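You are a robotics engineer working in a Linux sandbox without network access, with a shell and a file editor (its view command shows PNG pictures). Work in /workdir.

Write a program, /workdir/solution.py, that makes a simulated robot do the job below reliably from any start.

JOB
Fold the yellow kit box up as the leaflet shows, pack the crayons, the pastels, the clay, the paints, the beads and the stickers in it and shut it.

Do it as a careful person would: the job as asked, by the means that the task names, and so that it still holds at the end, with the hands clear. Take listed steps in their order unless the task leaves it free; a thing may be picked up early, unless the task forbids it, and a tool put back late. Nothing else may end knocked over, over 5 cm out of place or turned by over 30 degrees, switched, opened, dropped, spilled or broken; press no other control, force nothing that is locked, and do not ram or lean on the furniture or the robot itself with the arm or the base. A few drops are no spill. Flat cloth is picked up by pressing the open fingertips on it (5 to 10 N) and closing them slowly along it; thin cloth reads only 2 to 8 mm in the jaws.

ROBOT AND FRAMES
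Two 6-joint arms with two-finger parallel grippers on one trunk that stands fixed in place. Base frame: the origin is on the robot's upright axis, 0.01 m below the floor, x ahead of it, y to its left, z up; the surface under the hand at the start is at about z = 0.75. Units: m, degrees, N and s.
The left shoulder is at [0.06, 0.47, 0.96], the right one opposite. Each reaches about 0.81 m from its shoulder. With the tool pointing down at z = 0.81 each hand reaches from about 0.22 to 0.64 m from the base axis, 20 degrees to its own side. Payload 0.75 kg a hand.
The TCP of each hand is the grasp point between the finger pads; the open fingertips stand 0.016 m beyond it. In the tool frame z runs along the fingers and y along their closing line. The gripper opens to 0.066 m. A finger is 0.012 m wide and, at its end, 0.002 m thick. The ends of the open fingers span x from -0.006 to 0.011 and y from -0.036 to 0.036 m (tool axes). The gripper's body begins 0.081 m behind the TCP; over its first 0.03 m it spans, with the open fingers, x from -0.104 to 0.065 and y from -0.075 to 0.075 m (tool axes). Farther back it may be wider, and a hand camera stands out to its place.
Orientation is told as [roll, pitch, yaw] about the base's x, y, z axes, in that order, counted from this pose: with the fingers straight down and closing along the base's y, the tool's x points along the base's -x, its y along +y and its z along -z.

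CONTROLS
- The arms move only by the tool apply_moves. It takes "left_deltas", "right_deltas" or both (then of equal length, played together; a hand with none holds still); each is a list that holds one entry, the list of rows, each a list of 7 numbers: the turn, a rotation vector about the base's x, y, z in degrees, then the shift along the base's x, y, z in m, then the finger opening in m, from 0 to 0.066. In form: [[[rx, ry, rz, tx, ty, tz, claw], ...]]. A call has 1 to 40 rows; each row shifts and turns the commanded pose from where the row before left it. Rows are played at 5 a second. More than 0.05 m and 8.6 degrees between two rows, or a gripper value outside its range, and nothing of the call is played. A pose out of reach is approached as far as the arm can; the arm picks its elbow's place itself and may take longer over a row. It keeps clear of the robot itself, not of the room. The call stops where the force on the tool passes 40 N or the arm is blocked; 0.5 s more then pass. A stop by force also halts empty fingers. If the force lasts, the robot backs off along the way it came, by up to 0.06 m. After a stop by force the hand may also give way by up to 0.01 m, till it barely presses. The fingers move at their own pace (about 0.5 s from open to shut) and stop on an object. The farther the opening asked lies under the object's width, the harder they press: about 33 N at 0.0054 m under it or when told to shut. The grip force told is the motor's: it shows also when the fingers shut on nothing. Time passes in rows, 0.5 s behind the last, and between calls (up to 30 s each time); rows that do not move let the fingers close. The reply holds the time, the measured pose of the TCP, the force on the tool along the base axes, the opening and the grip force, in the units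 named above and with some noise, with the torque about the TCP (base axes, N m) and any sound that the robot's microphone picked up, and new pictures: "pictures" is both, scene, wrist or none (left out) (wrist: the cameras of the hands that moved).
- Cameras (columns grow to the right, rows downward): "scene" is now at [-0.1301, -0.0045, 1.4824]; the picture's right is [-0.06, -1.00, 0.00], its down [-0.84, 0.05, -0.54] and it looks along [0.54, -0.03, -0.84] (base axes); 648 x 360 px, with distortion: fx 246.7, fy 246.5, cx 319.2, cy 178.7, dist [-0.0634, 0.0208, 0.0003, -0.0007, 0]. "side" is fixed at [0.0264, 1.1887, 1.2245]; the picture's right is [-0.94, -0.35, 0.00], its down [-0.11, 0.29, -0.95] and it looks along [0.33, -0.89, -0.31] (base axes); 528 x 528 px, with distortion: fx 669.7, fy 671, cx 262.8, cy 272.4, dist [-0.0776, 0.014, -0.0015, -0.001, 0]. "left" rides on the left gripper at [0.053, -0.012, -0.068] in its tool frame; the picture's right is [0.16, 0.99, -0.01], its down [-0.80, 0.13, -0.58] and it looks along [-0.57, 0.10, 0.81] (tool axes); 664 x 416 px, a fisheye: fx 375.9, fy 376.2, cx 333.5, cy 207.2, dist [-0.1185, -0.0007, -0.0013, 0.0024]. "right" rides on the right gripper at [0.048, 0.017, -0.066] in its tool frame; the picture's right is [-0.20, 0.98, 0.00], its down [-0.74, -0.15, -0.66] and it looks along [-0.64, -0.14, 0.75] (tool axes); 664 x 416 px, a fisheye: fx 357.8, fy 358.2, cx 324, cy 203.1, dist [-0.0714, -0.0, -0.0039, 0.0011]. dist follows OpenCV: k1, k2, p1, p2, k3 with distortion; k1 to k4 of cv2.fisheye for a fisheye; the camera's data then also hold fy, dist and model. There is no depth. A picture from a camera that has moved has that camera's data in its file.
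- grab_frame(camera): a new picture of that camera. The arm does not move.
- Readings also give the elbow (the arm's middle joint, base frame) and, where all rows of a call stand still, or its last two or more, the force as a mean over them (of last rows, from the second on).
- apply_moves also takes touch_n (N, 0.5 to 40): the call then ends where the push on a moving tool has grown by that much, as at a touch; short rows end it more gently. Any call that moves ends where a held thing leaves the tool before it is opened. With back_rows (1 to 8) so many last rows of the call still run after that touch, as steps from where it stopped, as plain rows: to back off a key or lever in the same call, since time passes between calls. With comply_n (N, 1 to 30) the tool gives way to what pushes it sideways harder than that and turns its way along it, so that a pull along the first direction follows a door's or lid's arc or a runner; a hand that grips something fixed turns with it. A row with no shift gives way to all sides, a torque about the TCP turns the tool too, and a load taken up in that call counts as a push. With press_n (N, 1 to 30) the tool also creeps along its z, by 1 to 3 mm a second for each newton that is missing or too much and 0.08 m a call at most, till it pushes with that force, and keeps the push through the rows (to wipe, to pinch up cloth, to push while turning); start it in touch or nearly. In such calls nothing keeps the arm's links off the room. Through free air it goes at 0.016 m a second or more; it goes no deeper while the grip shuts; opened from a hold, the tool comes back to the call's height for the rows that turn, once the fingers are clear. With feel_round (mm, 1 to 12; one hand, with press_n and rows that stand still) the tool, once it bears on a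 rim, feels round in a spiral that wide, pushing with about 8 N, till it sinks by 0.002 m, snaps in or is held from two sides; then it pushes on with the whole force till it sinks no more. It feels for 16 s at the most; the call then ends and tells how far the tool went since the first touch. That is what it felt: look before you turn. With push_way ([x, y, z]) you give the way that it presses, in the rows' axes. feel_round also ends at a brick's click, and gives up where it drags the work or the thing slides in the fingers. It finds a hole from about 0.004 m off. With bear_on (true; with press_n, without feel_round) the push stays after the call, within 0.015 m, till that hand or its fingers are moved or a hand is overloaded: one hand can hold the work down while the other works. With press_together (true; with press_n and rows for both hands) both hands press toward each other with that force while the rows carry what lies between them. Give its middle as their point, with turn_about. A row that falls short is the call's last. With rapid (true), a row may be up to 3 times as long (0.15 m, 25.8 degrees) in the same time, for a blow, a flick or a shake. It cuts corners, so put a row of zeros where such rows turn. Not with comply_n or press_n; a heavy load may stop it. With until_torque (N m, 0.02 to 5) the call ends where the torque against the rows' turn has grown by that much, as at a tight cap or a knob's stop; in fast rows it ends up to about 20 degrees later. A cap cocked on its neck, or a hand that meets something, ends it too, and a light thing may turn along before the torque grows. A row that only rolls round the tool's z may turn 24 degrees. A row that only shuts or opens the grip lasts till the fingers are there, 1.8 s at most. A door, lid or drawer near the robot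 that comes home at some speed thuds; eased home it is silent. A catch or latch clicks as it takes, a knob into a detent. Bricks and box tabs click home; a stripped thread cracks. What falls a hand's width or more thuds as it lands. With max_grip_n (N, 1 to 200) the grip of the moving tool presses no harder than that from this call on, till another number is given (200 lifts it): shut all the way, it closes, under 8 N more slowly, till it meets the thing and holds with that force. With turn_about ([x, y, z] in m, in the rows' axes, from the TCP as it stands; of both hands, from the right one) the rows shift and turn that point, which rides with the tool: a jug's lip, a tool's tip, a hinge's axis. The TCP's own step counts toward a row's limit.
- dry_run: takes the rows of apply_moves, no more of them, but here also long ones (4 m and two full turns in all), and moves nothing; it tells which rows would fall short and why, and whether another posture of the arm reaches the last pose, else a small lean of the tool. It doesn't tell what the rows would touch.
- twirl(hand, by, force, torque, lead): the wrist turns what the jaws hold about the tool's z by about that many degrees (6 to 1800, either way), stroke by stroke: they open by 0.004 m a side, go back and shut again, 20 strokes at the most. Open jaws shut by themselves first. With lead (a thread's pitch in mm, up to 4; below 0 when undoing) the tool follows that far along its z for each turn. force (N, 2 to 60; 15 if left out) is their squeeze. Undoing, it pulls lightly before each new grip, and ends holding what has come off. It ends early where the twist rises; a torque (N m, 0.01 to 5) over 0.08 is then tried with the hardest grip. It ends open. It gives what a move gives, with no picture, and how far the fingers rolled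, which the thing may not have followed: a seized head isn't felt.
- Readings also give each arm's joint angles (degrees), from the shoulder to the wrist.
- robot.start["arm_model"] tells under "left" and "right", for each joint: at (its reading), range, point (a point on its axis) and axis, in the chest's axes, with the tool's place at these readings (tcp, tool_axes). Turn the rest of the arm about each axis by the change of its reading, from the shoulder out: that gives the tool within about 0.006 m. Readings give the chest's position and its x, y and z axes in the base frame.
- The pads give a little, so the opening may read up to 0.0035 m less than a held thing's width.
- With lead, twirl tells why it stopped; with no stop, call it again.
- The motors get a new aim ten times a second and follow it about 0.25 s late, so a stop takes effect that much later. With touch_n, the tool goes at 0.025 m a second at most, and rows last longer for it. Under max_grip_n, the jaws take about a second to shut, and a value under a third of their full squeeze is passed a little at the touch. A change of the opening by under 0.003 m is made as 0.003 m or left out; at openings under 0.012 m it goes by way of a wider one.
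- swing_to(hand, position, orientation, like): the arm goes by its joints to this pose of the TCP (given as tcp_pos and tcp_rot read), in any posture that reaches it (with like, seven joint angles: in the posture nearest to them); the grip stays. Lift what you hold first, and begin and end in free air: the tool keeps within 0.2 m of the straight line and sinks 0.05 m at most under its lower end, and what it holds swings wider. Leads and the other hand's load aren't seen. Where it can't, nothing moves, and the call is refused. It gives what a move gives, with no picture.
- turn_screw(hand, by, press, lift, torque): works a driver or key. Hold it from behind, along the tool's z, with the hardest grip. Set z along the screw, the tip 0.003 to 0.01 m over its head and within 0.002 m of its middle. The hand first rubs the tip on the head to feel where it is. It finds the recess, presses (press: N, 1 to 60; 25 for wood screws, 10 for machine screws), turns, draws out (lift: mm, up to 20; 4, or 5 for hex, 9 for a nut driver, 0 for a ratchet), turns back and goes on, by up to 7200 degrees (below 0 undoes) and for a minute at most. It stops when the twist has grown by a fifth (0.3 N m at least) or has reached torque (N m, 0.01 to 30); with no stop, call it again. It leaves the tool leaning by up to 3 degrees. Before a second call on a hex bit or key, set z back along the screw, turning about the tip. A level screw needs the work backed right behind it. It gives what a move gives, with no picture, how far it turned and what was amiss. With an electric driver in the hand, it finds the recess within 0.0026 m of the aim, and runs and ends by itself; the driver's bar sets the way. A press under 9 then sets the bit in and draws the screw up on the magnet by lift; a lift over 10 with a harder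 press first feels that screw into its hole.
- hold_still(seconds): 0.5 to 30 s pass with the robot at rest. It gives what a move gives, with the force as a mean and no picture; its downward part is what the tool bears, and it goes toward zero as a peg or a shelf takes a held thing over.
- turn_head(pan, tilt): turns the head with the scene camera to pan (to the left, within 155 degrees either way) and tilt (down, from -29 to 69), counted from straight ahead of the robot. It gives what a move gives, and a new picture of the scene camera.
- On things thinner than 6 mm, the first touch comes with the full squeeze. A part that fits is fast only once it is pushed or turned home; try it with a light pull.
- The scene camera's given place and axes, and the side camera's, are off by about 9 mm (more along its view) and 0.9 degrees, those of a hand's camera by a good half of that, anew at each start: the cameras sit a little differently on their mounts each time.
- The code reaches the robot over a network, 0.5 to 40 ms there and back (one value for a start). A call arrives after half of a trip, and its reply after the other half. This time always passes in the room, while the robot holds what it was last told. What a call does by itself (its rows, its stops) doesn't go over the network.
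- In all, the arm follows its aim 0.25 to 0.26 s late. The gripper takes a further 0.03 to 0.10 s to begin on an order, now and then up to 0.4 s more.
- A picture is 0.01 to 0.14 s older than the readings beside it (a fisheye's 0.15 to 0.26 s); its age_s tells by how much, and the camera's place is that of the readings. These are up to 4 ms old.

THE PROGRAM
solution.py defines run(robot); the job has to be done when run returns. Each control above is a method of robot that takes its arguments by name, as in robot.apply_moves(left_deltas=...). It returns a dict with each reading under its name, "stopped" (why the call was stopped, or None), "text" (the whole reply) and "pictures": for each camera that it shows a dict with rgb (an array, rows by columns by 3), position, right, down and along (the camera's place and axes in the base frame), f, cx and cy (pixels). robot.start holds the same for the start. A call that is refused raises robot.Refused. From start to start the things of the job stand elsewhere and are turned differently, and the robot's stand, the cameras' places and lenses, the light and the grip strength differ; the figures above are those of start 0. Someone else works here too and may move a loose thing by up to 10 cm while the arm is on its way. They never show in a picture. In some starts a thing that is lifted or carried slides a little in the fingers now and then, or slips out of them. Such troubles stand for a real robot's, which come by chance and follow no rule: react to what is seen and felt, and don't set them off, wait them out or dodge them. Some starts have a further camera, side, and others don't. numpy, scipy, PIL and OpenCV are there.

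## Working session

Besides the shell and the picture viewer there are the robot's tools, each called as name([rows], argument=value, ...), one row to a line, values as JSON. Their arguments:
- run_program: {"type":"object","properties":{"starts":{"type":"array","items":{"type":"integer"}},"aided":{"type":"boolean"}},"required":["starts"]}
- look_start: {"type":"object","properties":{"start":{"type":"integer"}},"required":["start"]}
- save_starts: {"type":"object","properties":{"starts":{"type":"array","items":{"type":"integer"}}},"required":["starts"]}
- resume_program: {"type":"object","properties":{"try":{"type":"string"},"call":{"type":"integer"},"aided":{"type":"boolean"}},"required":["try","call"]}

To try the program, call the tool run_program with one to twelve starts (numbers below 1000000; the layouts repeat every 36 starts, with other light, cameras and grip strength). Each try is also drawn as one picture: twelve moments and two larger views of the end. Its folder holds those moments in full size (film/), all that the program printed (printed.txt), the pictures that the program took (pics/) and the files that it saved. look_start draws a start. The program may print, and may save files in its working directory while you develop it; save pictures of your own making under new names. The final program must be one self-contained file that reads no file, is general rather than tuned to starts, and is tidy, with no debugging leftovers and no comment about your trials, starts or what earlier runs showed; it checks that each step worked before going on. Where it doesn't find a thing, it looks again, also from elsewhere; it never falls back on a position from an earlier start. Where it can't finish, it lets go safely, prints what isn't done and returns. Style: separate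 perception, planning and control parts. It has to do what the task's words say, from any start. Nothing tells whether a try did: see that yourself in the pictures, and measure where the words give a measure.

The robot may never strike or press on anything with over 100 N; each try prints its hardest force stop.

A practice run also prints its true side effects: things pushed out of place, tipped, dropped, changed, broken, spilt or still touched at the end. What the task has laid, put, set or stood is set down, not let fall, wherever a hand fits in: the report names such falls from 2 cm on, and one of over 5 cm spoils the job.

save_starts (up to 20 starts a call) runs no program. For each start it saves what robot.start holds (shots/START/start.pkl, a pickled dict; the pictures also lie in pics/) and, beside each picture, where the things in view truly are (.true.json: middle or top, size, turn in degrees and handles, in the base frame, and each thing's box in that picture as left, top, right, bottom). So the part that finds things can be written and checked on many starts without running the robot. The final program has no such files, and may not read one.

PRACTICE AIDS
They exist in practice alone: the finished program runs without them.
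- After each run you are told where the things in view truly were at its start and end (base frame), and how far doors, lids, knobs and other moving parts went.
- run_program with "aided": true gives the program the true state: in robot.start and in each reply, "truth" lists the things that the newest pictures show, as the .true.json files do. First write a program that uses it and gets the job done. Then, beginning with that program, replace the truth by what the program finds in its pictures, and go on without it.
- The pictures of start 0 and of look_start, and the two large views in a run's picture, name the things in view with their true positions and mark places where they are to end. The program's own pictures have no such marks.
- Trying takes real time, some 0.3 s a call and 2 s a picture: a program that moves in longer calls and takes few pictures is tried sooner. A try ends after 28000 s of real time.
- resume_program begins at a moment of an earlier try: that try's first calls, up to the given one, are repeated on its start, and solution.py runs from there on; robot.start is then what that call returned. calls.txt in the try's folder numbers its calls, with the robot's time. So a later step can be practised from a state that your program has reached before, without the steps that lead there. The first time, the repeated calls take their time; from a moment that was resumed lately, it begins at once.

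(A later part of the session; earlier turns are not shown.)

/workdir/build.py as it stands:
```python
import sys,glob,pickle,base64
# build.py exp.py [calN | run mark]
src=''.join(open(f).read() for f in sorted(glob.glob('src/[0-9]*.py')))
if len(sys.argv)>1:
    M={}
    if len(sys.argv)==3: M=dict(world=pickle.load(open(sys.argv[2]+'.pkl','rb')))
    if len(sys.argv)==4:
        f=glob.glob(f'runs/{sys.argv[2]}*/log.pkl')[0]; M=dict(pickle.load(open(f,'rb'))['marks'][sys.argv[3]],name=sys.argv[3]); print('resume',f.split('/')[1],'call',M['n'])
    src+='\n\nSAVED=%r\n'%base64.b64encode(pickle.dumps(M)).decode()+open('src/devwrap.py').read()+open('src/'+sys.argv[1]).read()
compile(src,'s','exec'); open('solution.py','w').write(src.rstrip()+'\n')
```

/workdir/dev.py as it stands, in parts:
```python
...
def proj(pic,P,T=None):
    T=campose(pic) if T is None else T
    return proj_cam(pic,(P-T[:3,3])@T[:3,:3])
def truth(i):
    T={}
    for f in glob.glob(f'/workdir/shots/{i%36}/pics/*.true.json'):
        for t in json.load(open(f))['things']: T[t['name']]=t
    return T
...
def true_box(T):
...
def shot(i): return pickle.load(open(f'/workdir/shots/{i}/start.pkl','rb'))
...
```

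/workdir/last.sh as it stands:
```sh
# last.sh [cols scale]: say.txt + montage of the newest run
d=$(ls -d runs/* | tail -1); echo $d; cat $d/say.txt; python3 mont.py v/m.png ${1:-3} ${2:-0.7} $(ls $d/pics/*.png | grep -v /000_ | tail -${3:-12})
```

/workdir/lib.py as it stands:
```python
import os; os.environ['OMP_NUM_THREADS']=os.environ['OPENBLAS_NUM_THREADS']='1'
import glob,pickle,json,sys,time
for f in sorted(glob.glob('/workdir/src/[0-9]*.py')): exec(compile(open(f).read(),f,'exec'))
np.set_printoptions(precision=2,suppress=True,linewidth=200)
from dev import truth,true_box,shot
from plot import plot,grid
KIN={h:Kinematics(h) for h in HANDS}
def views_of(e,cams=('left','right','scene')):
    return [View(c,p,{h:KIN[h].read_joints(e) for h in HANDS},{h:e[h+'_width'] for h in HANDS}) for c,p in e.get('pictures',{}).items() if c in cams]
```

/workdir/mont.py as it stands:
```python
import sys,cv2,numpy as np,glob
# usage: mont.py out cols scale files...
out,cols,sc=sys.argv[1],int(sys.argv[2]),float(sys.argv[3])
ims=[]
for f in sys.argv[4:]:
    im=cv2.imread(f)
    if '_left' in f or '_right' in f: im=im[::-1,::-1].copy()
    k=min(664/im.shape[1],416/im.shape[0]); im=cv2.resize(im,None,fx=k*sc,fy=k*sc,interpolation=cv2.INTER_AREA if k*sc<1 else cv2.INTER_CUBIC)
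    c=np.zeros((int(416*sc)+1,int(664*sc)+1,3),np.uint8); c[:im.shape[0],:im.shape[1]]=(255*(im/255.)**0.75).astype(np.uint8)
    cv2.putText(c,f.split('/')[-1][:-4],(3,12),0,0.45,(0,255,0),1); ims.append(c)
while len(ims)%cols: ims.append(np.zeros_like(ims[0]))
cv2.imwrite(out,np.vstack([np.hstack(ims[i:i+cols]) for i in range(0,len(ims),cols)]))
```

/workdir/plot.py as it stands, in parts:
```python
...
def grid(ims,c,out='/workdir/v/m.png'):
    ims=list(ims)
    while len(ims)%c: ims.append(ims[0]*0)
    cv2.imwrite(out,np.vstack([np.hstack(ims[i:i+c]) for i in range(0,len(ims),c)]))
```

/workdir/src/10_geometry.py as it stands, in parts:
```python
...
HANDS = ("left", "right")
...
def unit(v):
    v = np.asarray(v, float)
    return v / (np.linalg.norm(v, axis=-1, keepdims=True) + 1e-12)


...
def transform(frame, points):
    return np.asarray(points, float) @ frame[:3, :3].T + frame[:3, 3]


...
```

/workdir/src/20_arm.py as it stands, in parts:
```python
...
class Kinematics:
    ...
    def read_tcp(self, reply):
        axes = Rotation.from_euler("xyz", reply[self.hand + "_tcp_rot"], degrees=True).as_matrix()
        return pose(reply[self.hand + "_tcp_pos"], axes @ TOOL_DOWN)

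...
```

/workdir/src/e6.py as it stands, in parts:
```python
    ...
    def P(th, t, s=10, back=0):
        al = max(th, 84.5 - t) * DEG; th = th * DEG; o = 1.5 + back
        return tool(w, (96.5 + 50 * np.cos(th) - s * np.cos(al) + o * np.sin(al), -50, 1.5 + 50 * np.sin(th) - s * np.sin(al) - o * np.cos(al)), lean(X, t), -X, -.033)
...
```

resume_program(try="013_start1", call=7, aided=true)

```text
start 1: the program ran to its end; ended at 201 s after 36 calls; force stops 0; side effects: kit box is still touched; picture: runs/015_start1/film.png
truly, at the start (base frame, m): yellow kit box middle [0.439, 0.0, 0.75], turned -169.0 degrees; crayons middle [0.403, 0.405, 0.757], turned -76.0 degrees; yellow kit box inside top [0.44, -0.002, 0.752], turned -169.0 degrees; pastels middle [0.587, 0.298, 0.758], turned -150.0 degrees; clay middle [0.333, -0.355, 0.76], turned 172.0 degrees; paints middle [0.335, 0.305, 0.758], turned -150.0 degrees; beads middle [0.621, -0.319, 0.759], turned -76.0 degrees; stickers middle [0.584, -0.494, 0.756], turned -10.0 degrees; yellow kit box right back ear middle [0.342, -0.138, 0.75], turned to 0.0 degrees (shut 90.0, open 0.0); yellow kit box right lid wing middle [0.374, -0.249, 0.75], turned to 0.0 degrees (shut 90.0, open 0.0); yellow kit box back wall middle [0.462, -0.115, 0.75], turned to -0.0 degrees (shut 90.0, open 0.0); yellow kit box lid middle [0.483, -0.225, 0.75], turned to 0.0 degrees (shut 90.0, open 0.0); yellow kit box right front ear middle [0.298, 0.092, 0.75], turned to -0.0 degrees (shut 90.0, open 0.0); yellow kit box front wall middle [0.417, 0.114, 0.75], turned to -0.0 degrees (shut 90.0, open 0.0); yellow kit box wall top middle [0.412, 0.142, 0.75], turned to -0.0 degrees (shut 90.0, open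 0.0); yellow kit box inner wall middle [0.407, 0.17, 0.75], turned to 0.0 degrees (shut 90.0, open 0.0)
truly, at the end (base frame, m): yellow kit box middle [0.44, -0.001, 0.75], turned -169.0 degrees; crayons middle [0.403, 0.405, 0.757], turned -76.0 degrees; yellow kit box inside top [0.441, -0.002, 0.752], turned -169.0 degrees; pastels middle [0.587, 0.298, 0.758], turned -150.0 degrees; clay middle [0.333, -0.355, 0.76], turned 172.0 degrees; paints middle [0.335, 0.305, 0.758], turned -150.0 degrees; beads middle [0.621, -0.319, 0.759], turned -76.0 degrees; stickers middle [0.584, -0.494, 0.756], turned -10.0 degrees; yellow kit box back wall middle [0.462, -0.115, 0.75], turned to 0.0 degrees (shut 90.0, open 0.0); yellow kit box right side middle [0.345, -0.019, 0.775], turned to 87.9 degrees (shut 90.0, open 0.0); yellow kit box right front ear middle [0.316, 0.094, 0.775], turned to -14.6 degrees (shut 90.0, open 0.0); yellow kit box left back ear middle [0.582, -0.092, 0.75], turned to 0.0 degrees (shut 90.0, open 0.0); yellow kit box right back ear middle [0.359, -0.134, 0.775], turned to -14.6 degrees (shut 90.0, open 0.0); yellow kit box left side middle [0.56, 0.022, 0.75], turned to 0.0 degrees (shut 90.0, open 0.0); yellow kit box front wall middle [0.419, 0.114, 0.75], turned to -0.0 degrees (shut 90.0, open 0.0); yellow kit box wall top middle [0.413, 0.142, 0.75], turned to -0.0 degrees (shut 90.0, open 0.0)
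truly, parts that move: yellow kit box right back ear turns from 90 (shut) to 0 (open) degrees: 0 at the start, -30.3 to 0 on the way, -14.6 at the end; yellow kit box right lid wing turns from 90 (shut) to 0 (open) degrees: 0 at the start, 0 to 0 on the way, 0 at the end; yellow kit box back wall turns from 90 (shut) to 0 (open) degrees: -0 at the start, -0 to -0 on the way, 0 at the end; yellow kit box lid turns from 90 (shut) to 0 (open) degrees: 0 at the start, 0 to 0 on the way, -0 at the end; yellow kit box right front ear turns from 90 (shut) to 0 (open) degrees: -0 at the start, -30.3 to -0 on the way, -14.6 at the end; yellow kit box front wall turns from 90 (shut) to 0 (open) degrees: -0 at the start, -0 to -0 on the way, -0 at the end; yellow kit box wall top turns from 90 (shut) to 0 (open) degrees: -0 at the start, -0 to -0 on the way, -0 at the end; yellow kit box inner wall turns from 90 (shut) to 0 (open) degrees: 0 at the start, 0 to 0 on the way, 0 at the end
```

```bash
cd /workdir && sh last.sh 5 0.42 20
```

```text
runs/015_start1
[9] held 0 TRUE ([0.44, 0.0, 0.75], -169.0, 0) rs=131.1
[11] free TRUE ([0.44, 0.0, 0.75], -169.0, 0) rs=67.6
[14] held 4 TRUE ([0.44, 0.0, 0.75], -169.0, 0) rs=134.1
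[16] free TRUE ([0.44, 0.0, 0.75], -169.0, 0) rs=78.1
[19] held 10 TRUE ([0.44, 0.0, 0.75], -169.0, 0) rbe=-2.0 rfe=-2.1 rs=135.4
[21] free TRUE ([0.44, 0.0, 0.75], -169.0, 0) rbe=-1.3 rfe=-1.3 rs=80.5
[24] held 20 TRUE ([0.44, 0.0, 0.75], -169.0, 0) rbe=-2.4 rfe=-2.4 rs=135.6
[26] free TRUE ([0.44, 0.0, 0.75], -169.0, 0) rbe=-1.2 rfe=-1.2 rs=80.7
[29] held 30 TRUE ([0.44, -0.001, 0.75], -169.0, 0) rbe=-1.5 rfe=-1.5 rs=135.1
[31] free TRUE ([0.44, -0.001, 0.75], -169.0, 0) rbe=-1.4 rfe=-1.4 rs=80.7
[34] held 30 TRUE ([0.44, -0.001, 0.75], -169.0, 0) rbe=-1.4 rfe=-1.4 rs=135.0
[36] free TRUE ([0.44, -0.001, 0.75], -169.0, 0) rbe=-1.4 rfe=-1.4 rs=80.7
[39] held 20 TRUE ([0.44, -0.001, 0.75], -169.0, 0) rbe=-30.3 rfe=-30.3 rs=147.3
[41] free TRUE ([0.441, -0.001, 0.75], -169.0, 0) rbe=-14.7 rfe=-14.6 rs=87.9
[43] later TRUE ([0.44, -0.001, 0.75], -169.0, 0) rbe=-14.6 rfe=-14.6 rs=87.9
```

```bash
cd /workdir
python3 - <<'EOF'
from lib import *
from dev import proj
ims=[]
for i in range(36):
    s=shot(i);p=s['pictures']['scene'];B=true_box(truth(i))
    xs,ys=np.meshgrid(np.arange(.95,.1,-.005),np.arange(.68,-.68,-.005),indexing='ij')
    uv=proj(p,np.stack([xs,ys,0*xs+B[2,3]],-1)).astype(np.float32)
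    im=cv2.remap(p['rgb'],uv,None,cv2.INTER_LINEAR)[...,::-1].copy();cv2.putText(im,str(i),(3,14),0,.5,(0,255,0));ims.append(im)
grid(ims,6)
EOF
```

```text
(no output)
```

View /workdir/v/m.png

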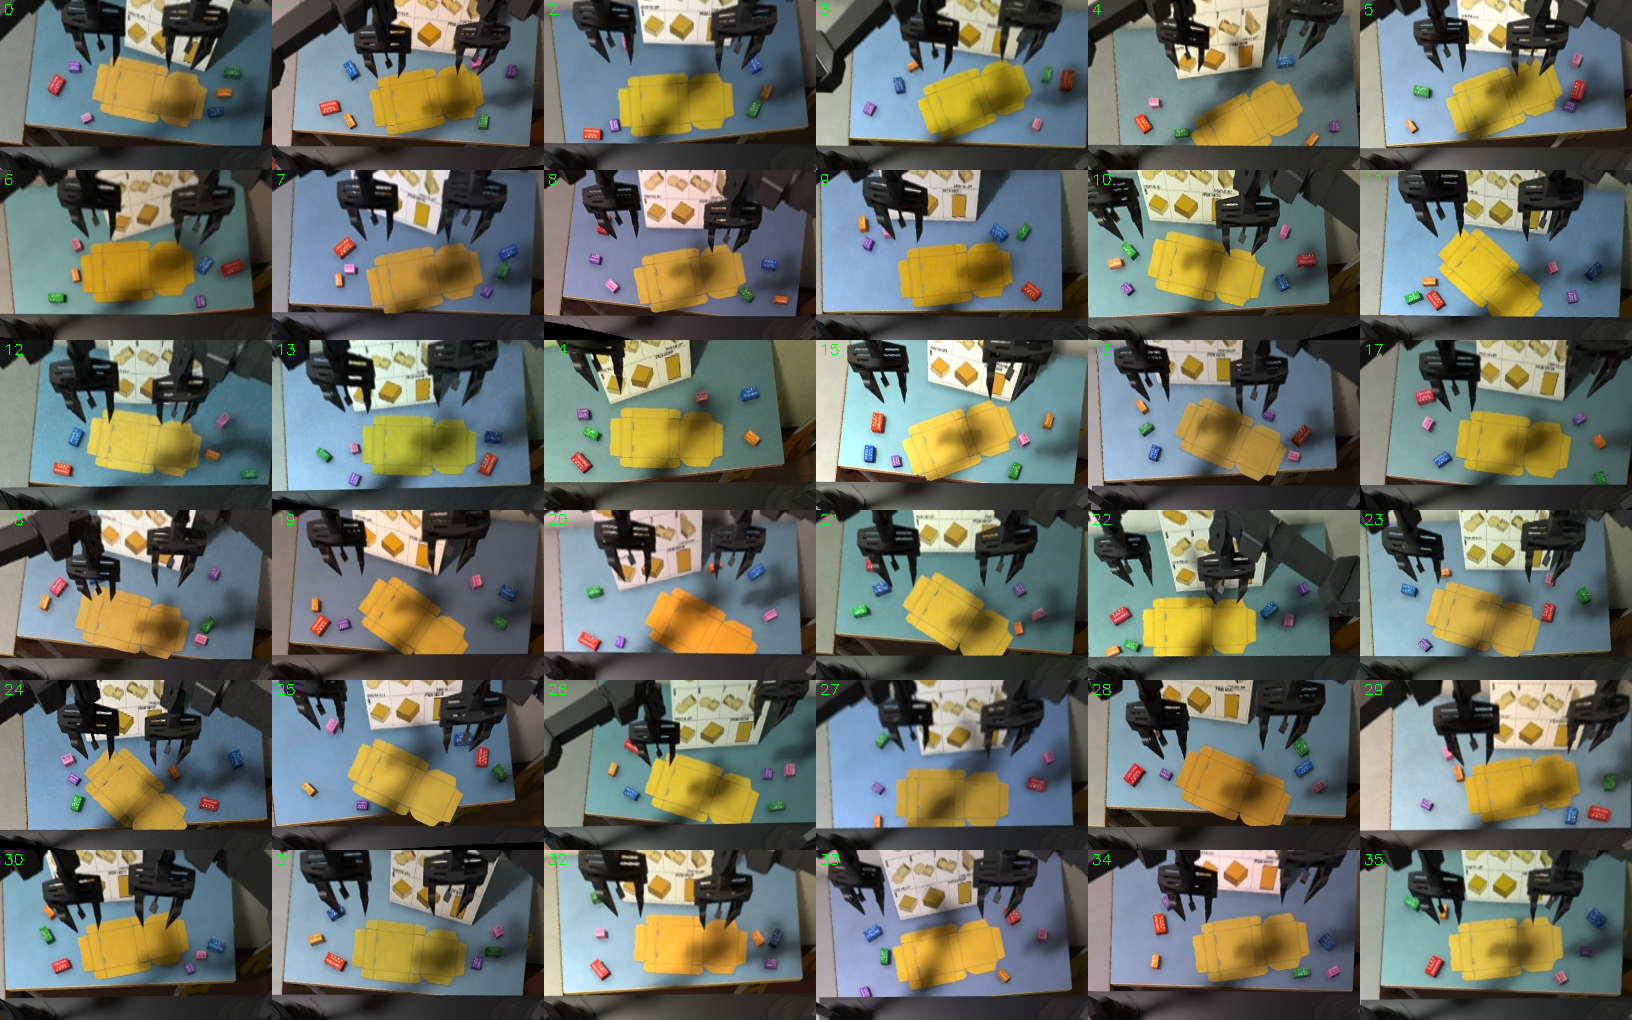

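```bash
cd /workdir && cat > /tmp/hm.py <<'EOF'
import sys; sys.path.insert(0,'/workdir')
from lib import *
from dev import proj
# orthographic-like rectified crops of the hand in tool planes, from side pictures that look along tool y or x
best={0:[],1:[]}
for i in range(40):
    s=shot(i)
    for c in ('side',):
        p=s['pictures'][c]
        for h in HANDS:
            T=KIN[h].read_tcp(s);m=transform(T,[0,0,-.1]);d=m-p['position'];uv=proj(p,m)
            if 100<uv[0]<430 and 100<uv[1]<430:
                for k in (0,1): best[k].append((abs(unit(d)@T[:3,1-k])-.1*np.linalg.norm(d),i,c,h))
ims=[]
for k in (0,1):
    for sc,i,c,h in sorted(best[k])[::-1][:3]:
        s=shot(i);p=s['pictures'][c];T=KIN[h].read_tcp(s);print(sc,i,h)
        zz,aa=np.meshgrid(np.arange(-.26,.04,.0007),np.arange(-.15,.15,.0007),indexing='ij');P=np.zeros(zz.shape+(3,));P[...,k]=aa;P[...,2]=zz
        im=cv2.remap(p['rgb'],proj(p,transform(T,P)).astype(np.float32),None,cv2.INTER_CUBIC)[...,::-1];im=(255*(im/255.)**.6).astype(np.uint8).copy()
        for z in np.arange(-.24,.03,.02):
            for a in np.arange(-.14,.15,.02): cv2.circle(im,(int((a+.15)/.0007),int((z+.26)/.0007)),1,(0,0,255) if abs(a)<1e-6 or abs(z+.1)<1e-6 or abs(z)<1e-6 or abs(z+.2)<1e-6 else (0,255,0),-1)
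        ims.append(im)
grid(ims,3)
EOF
python3 /tmp/hm.py
```

```text
0.8850919565426639 24 right
0.8797788393216949 35 left
0.8763393366081421 19 left
0.5223718922238818 14 left
0.4792877284346436 9 right
0.4515522811713658 29 right
```

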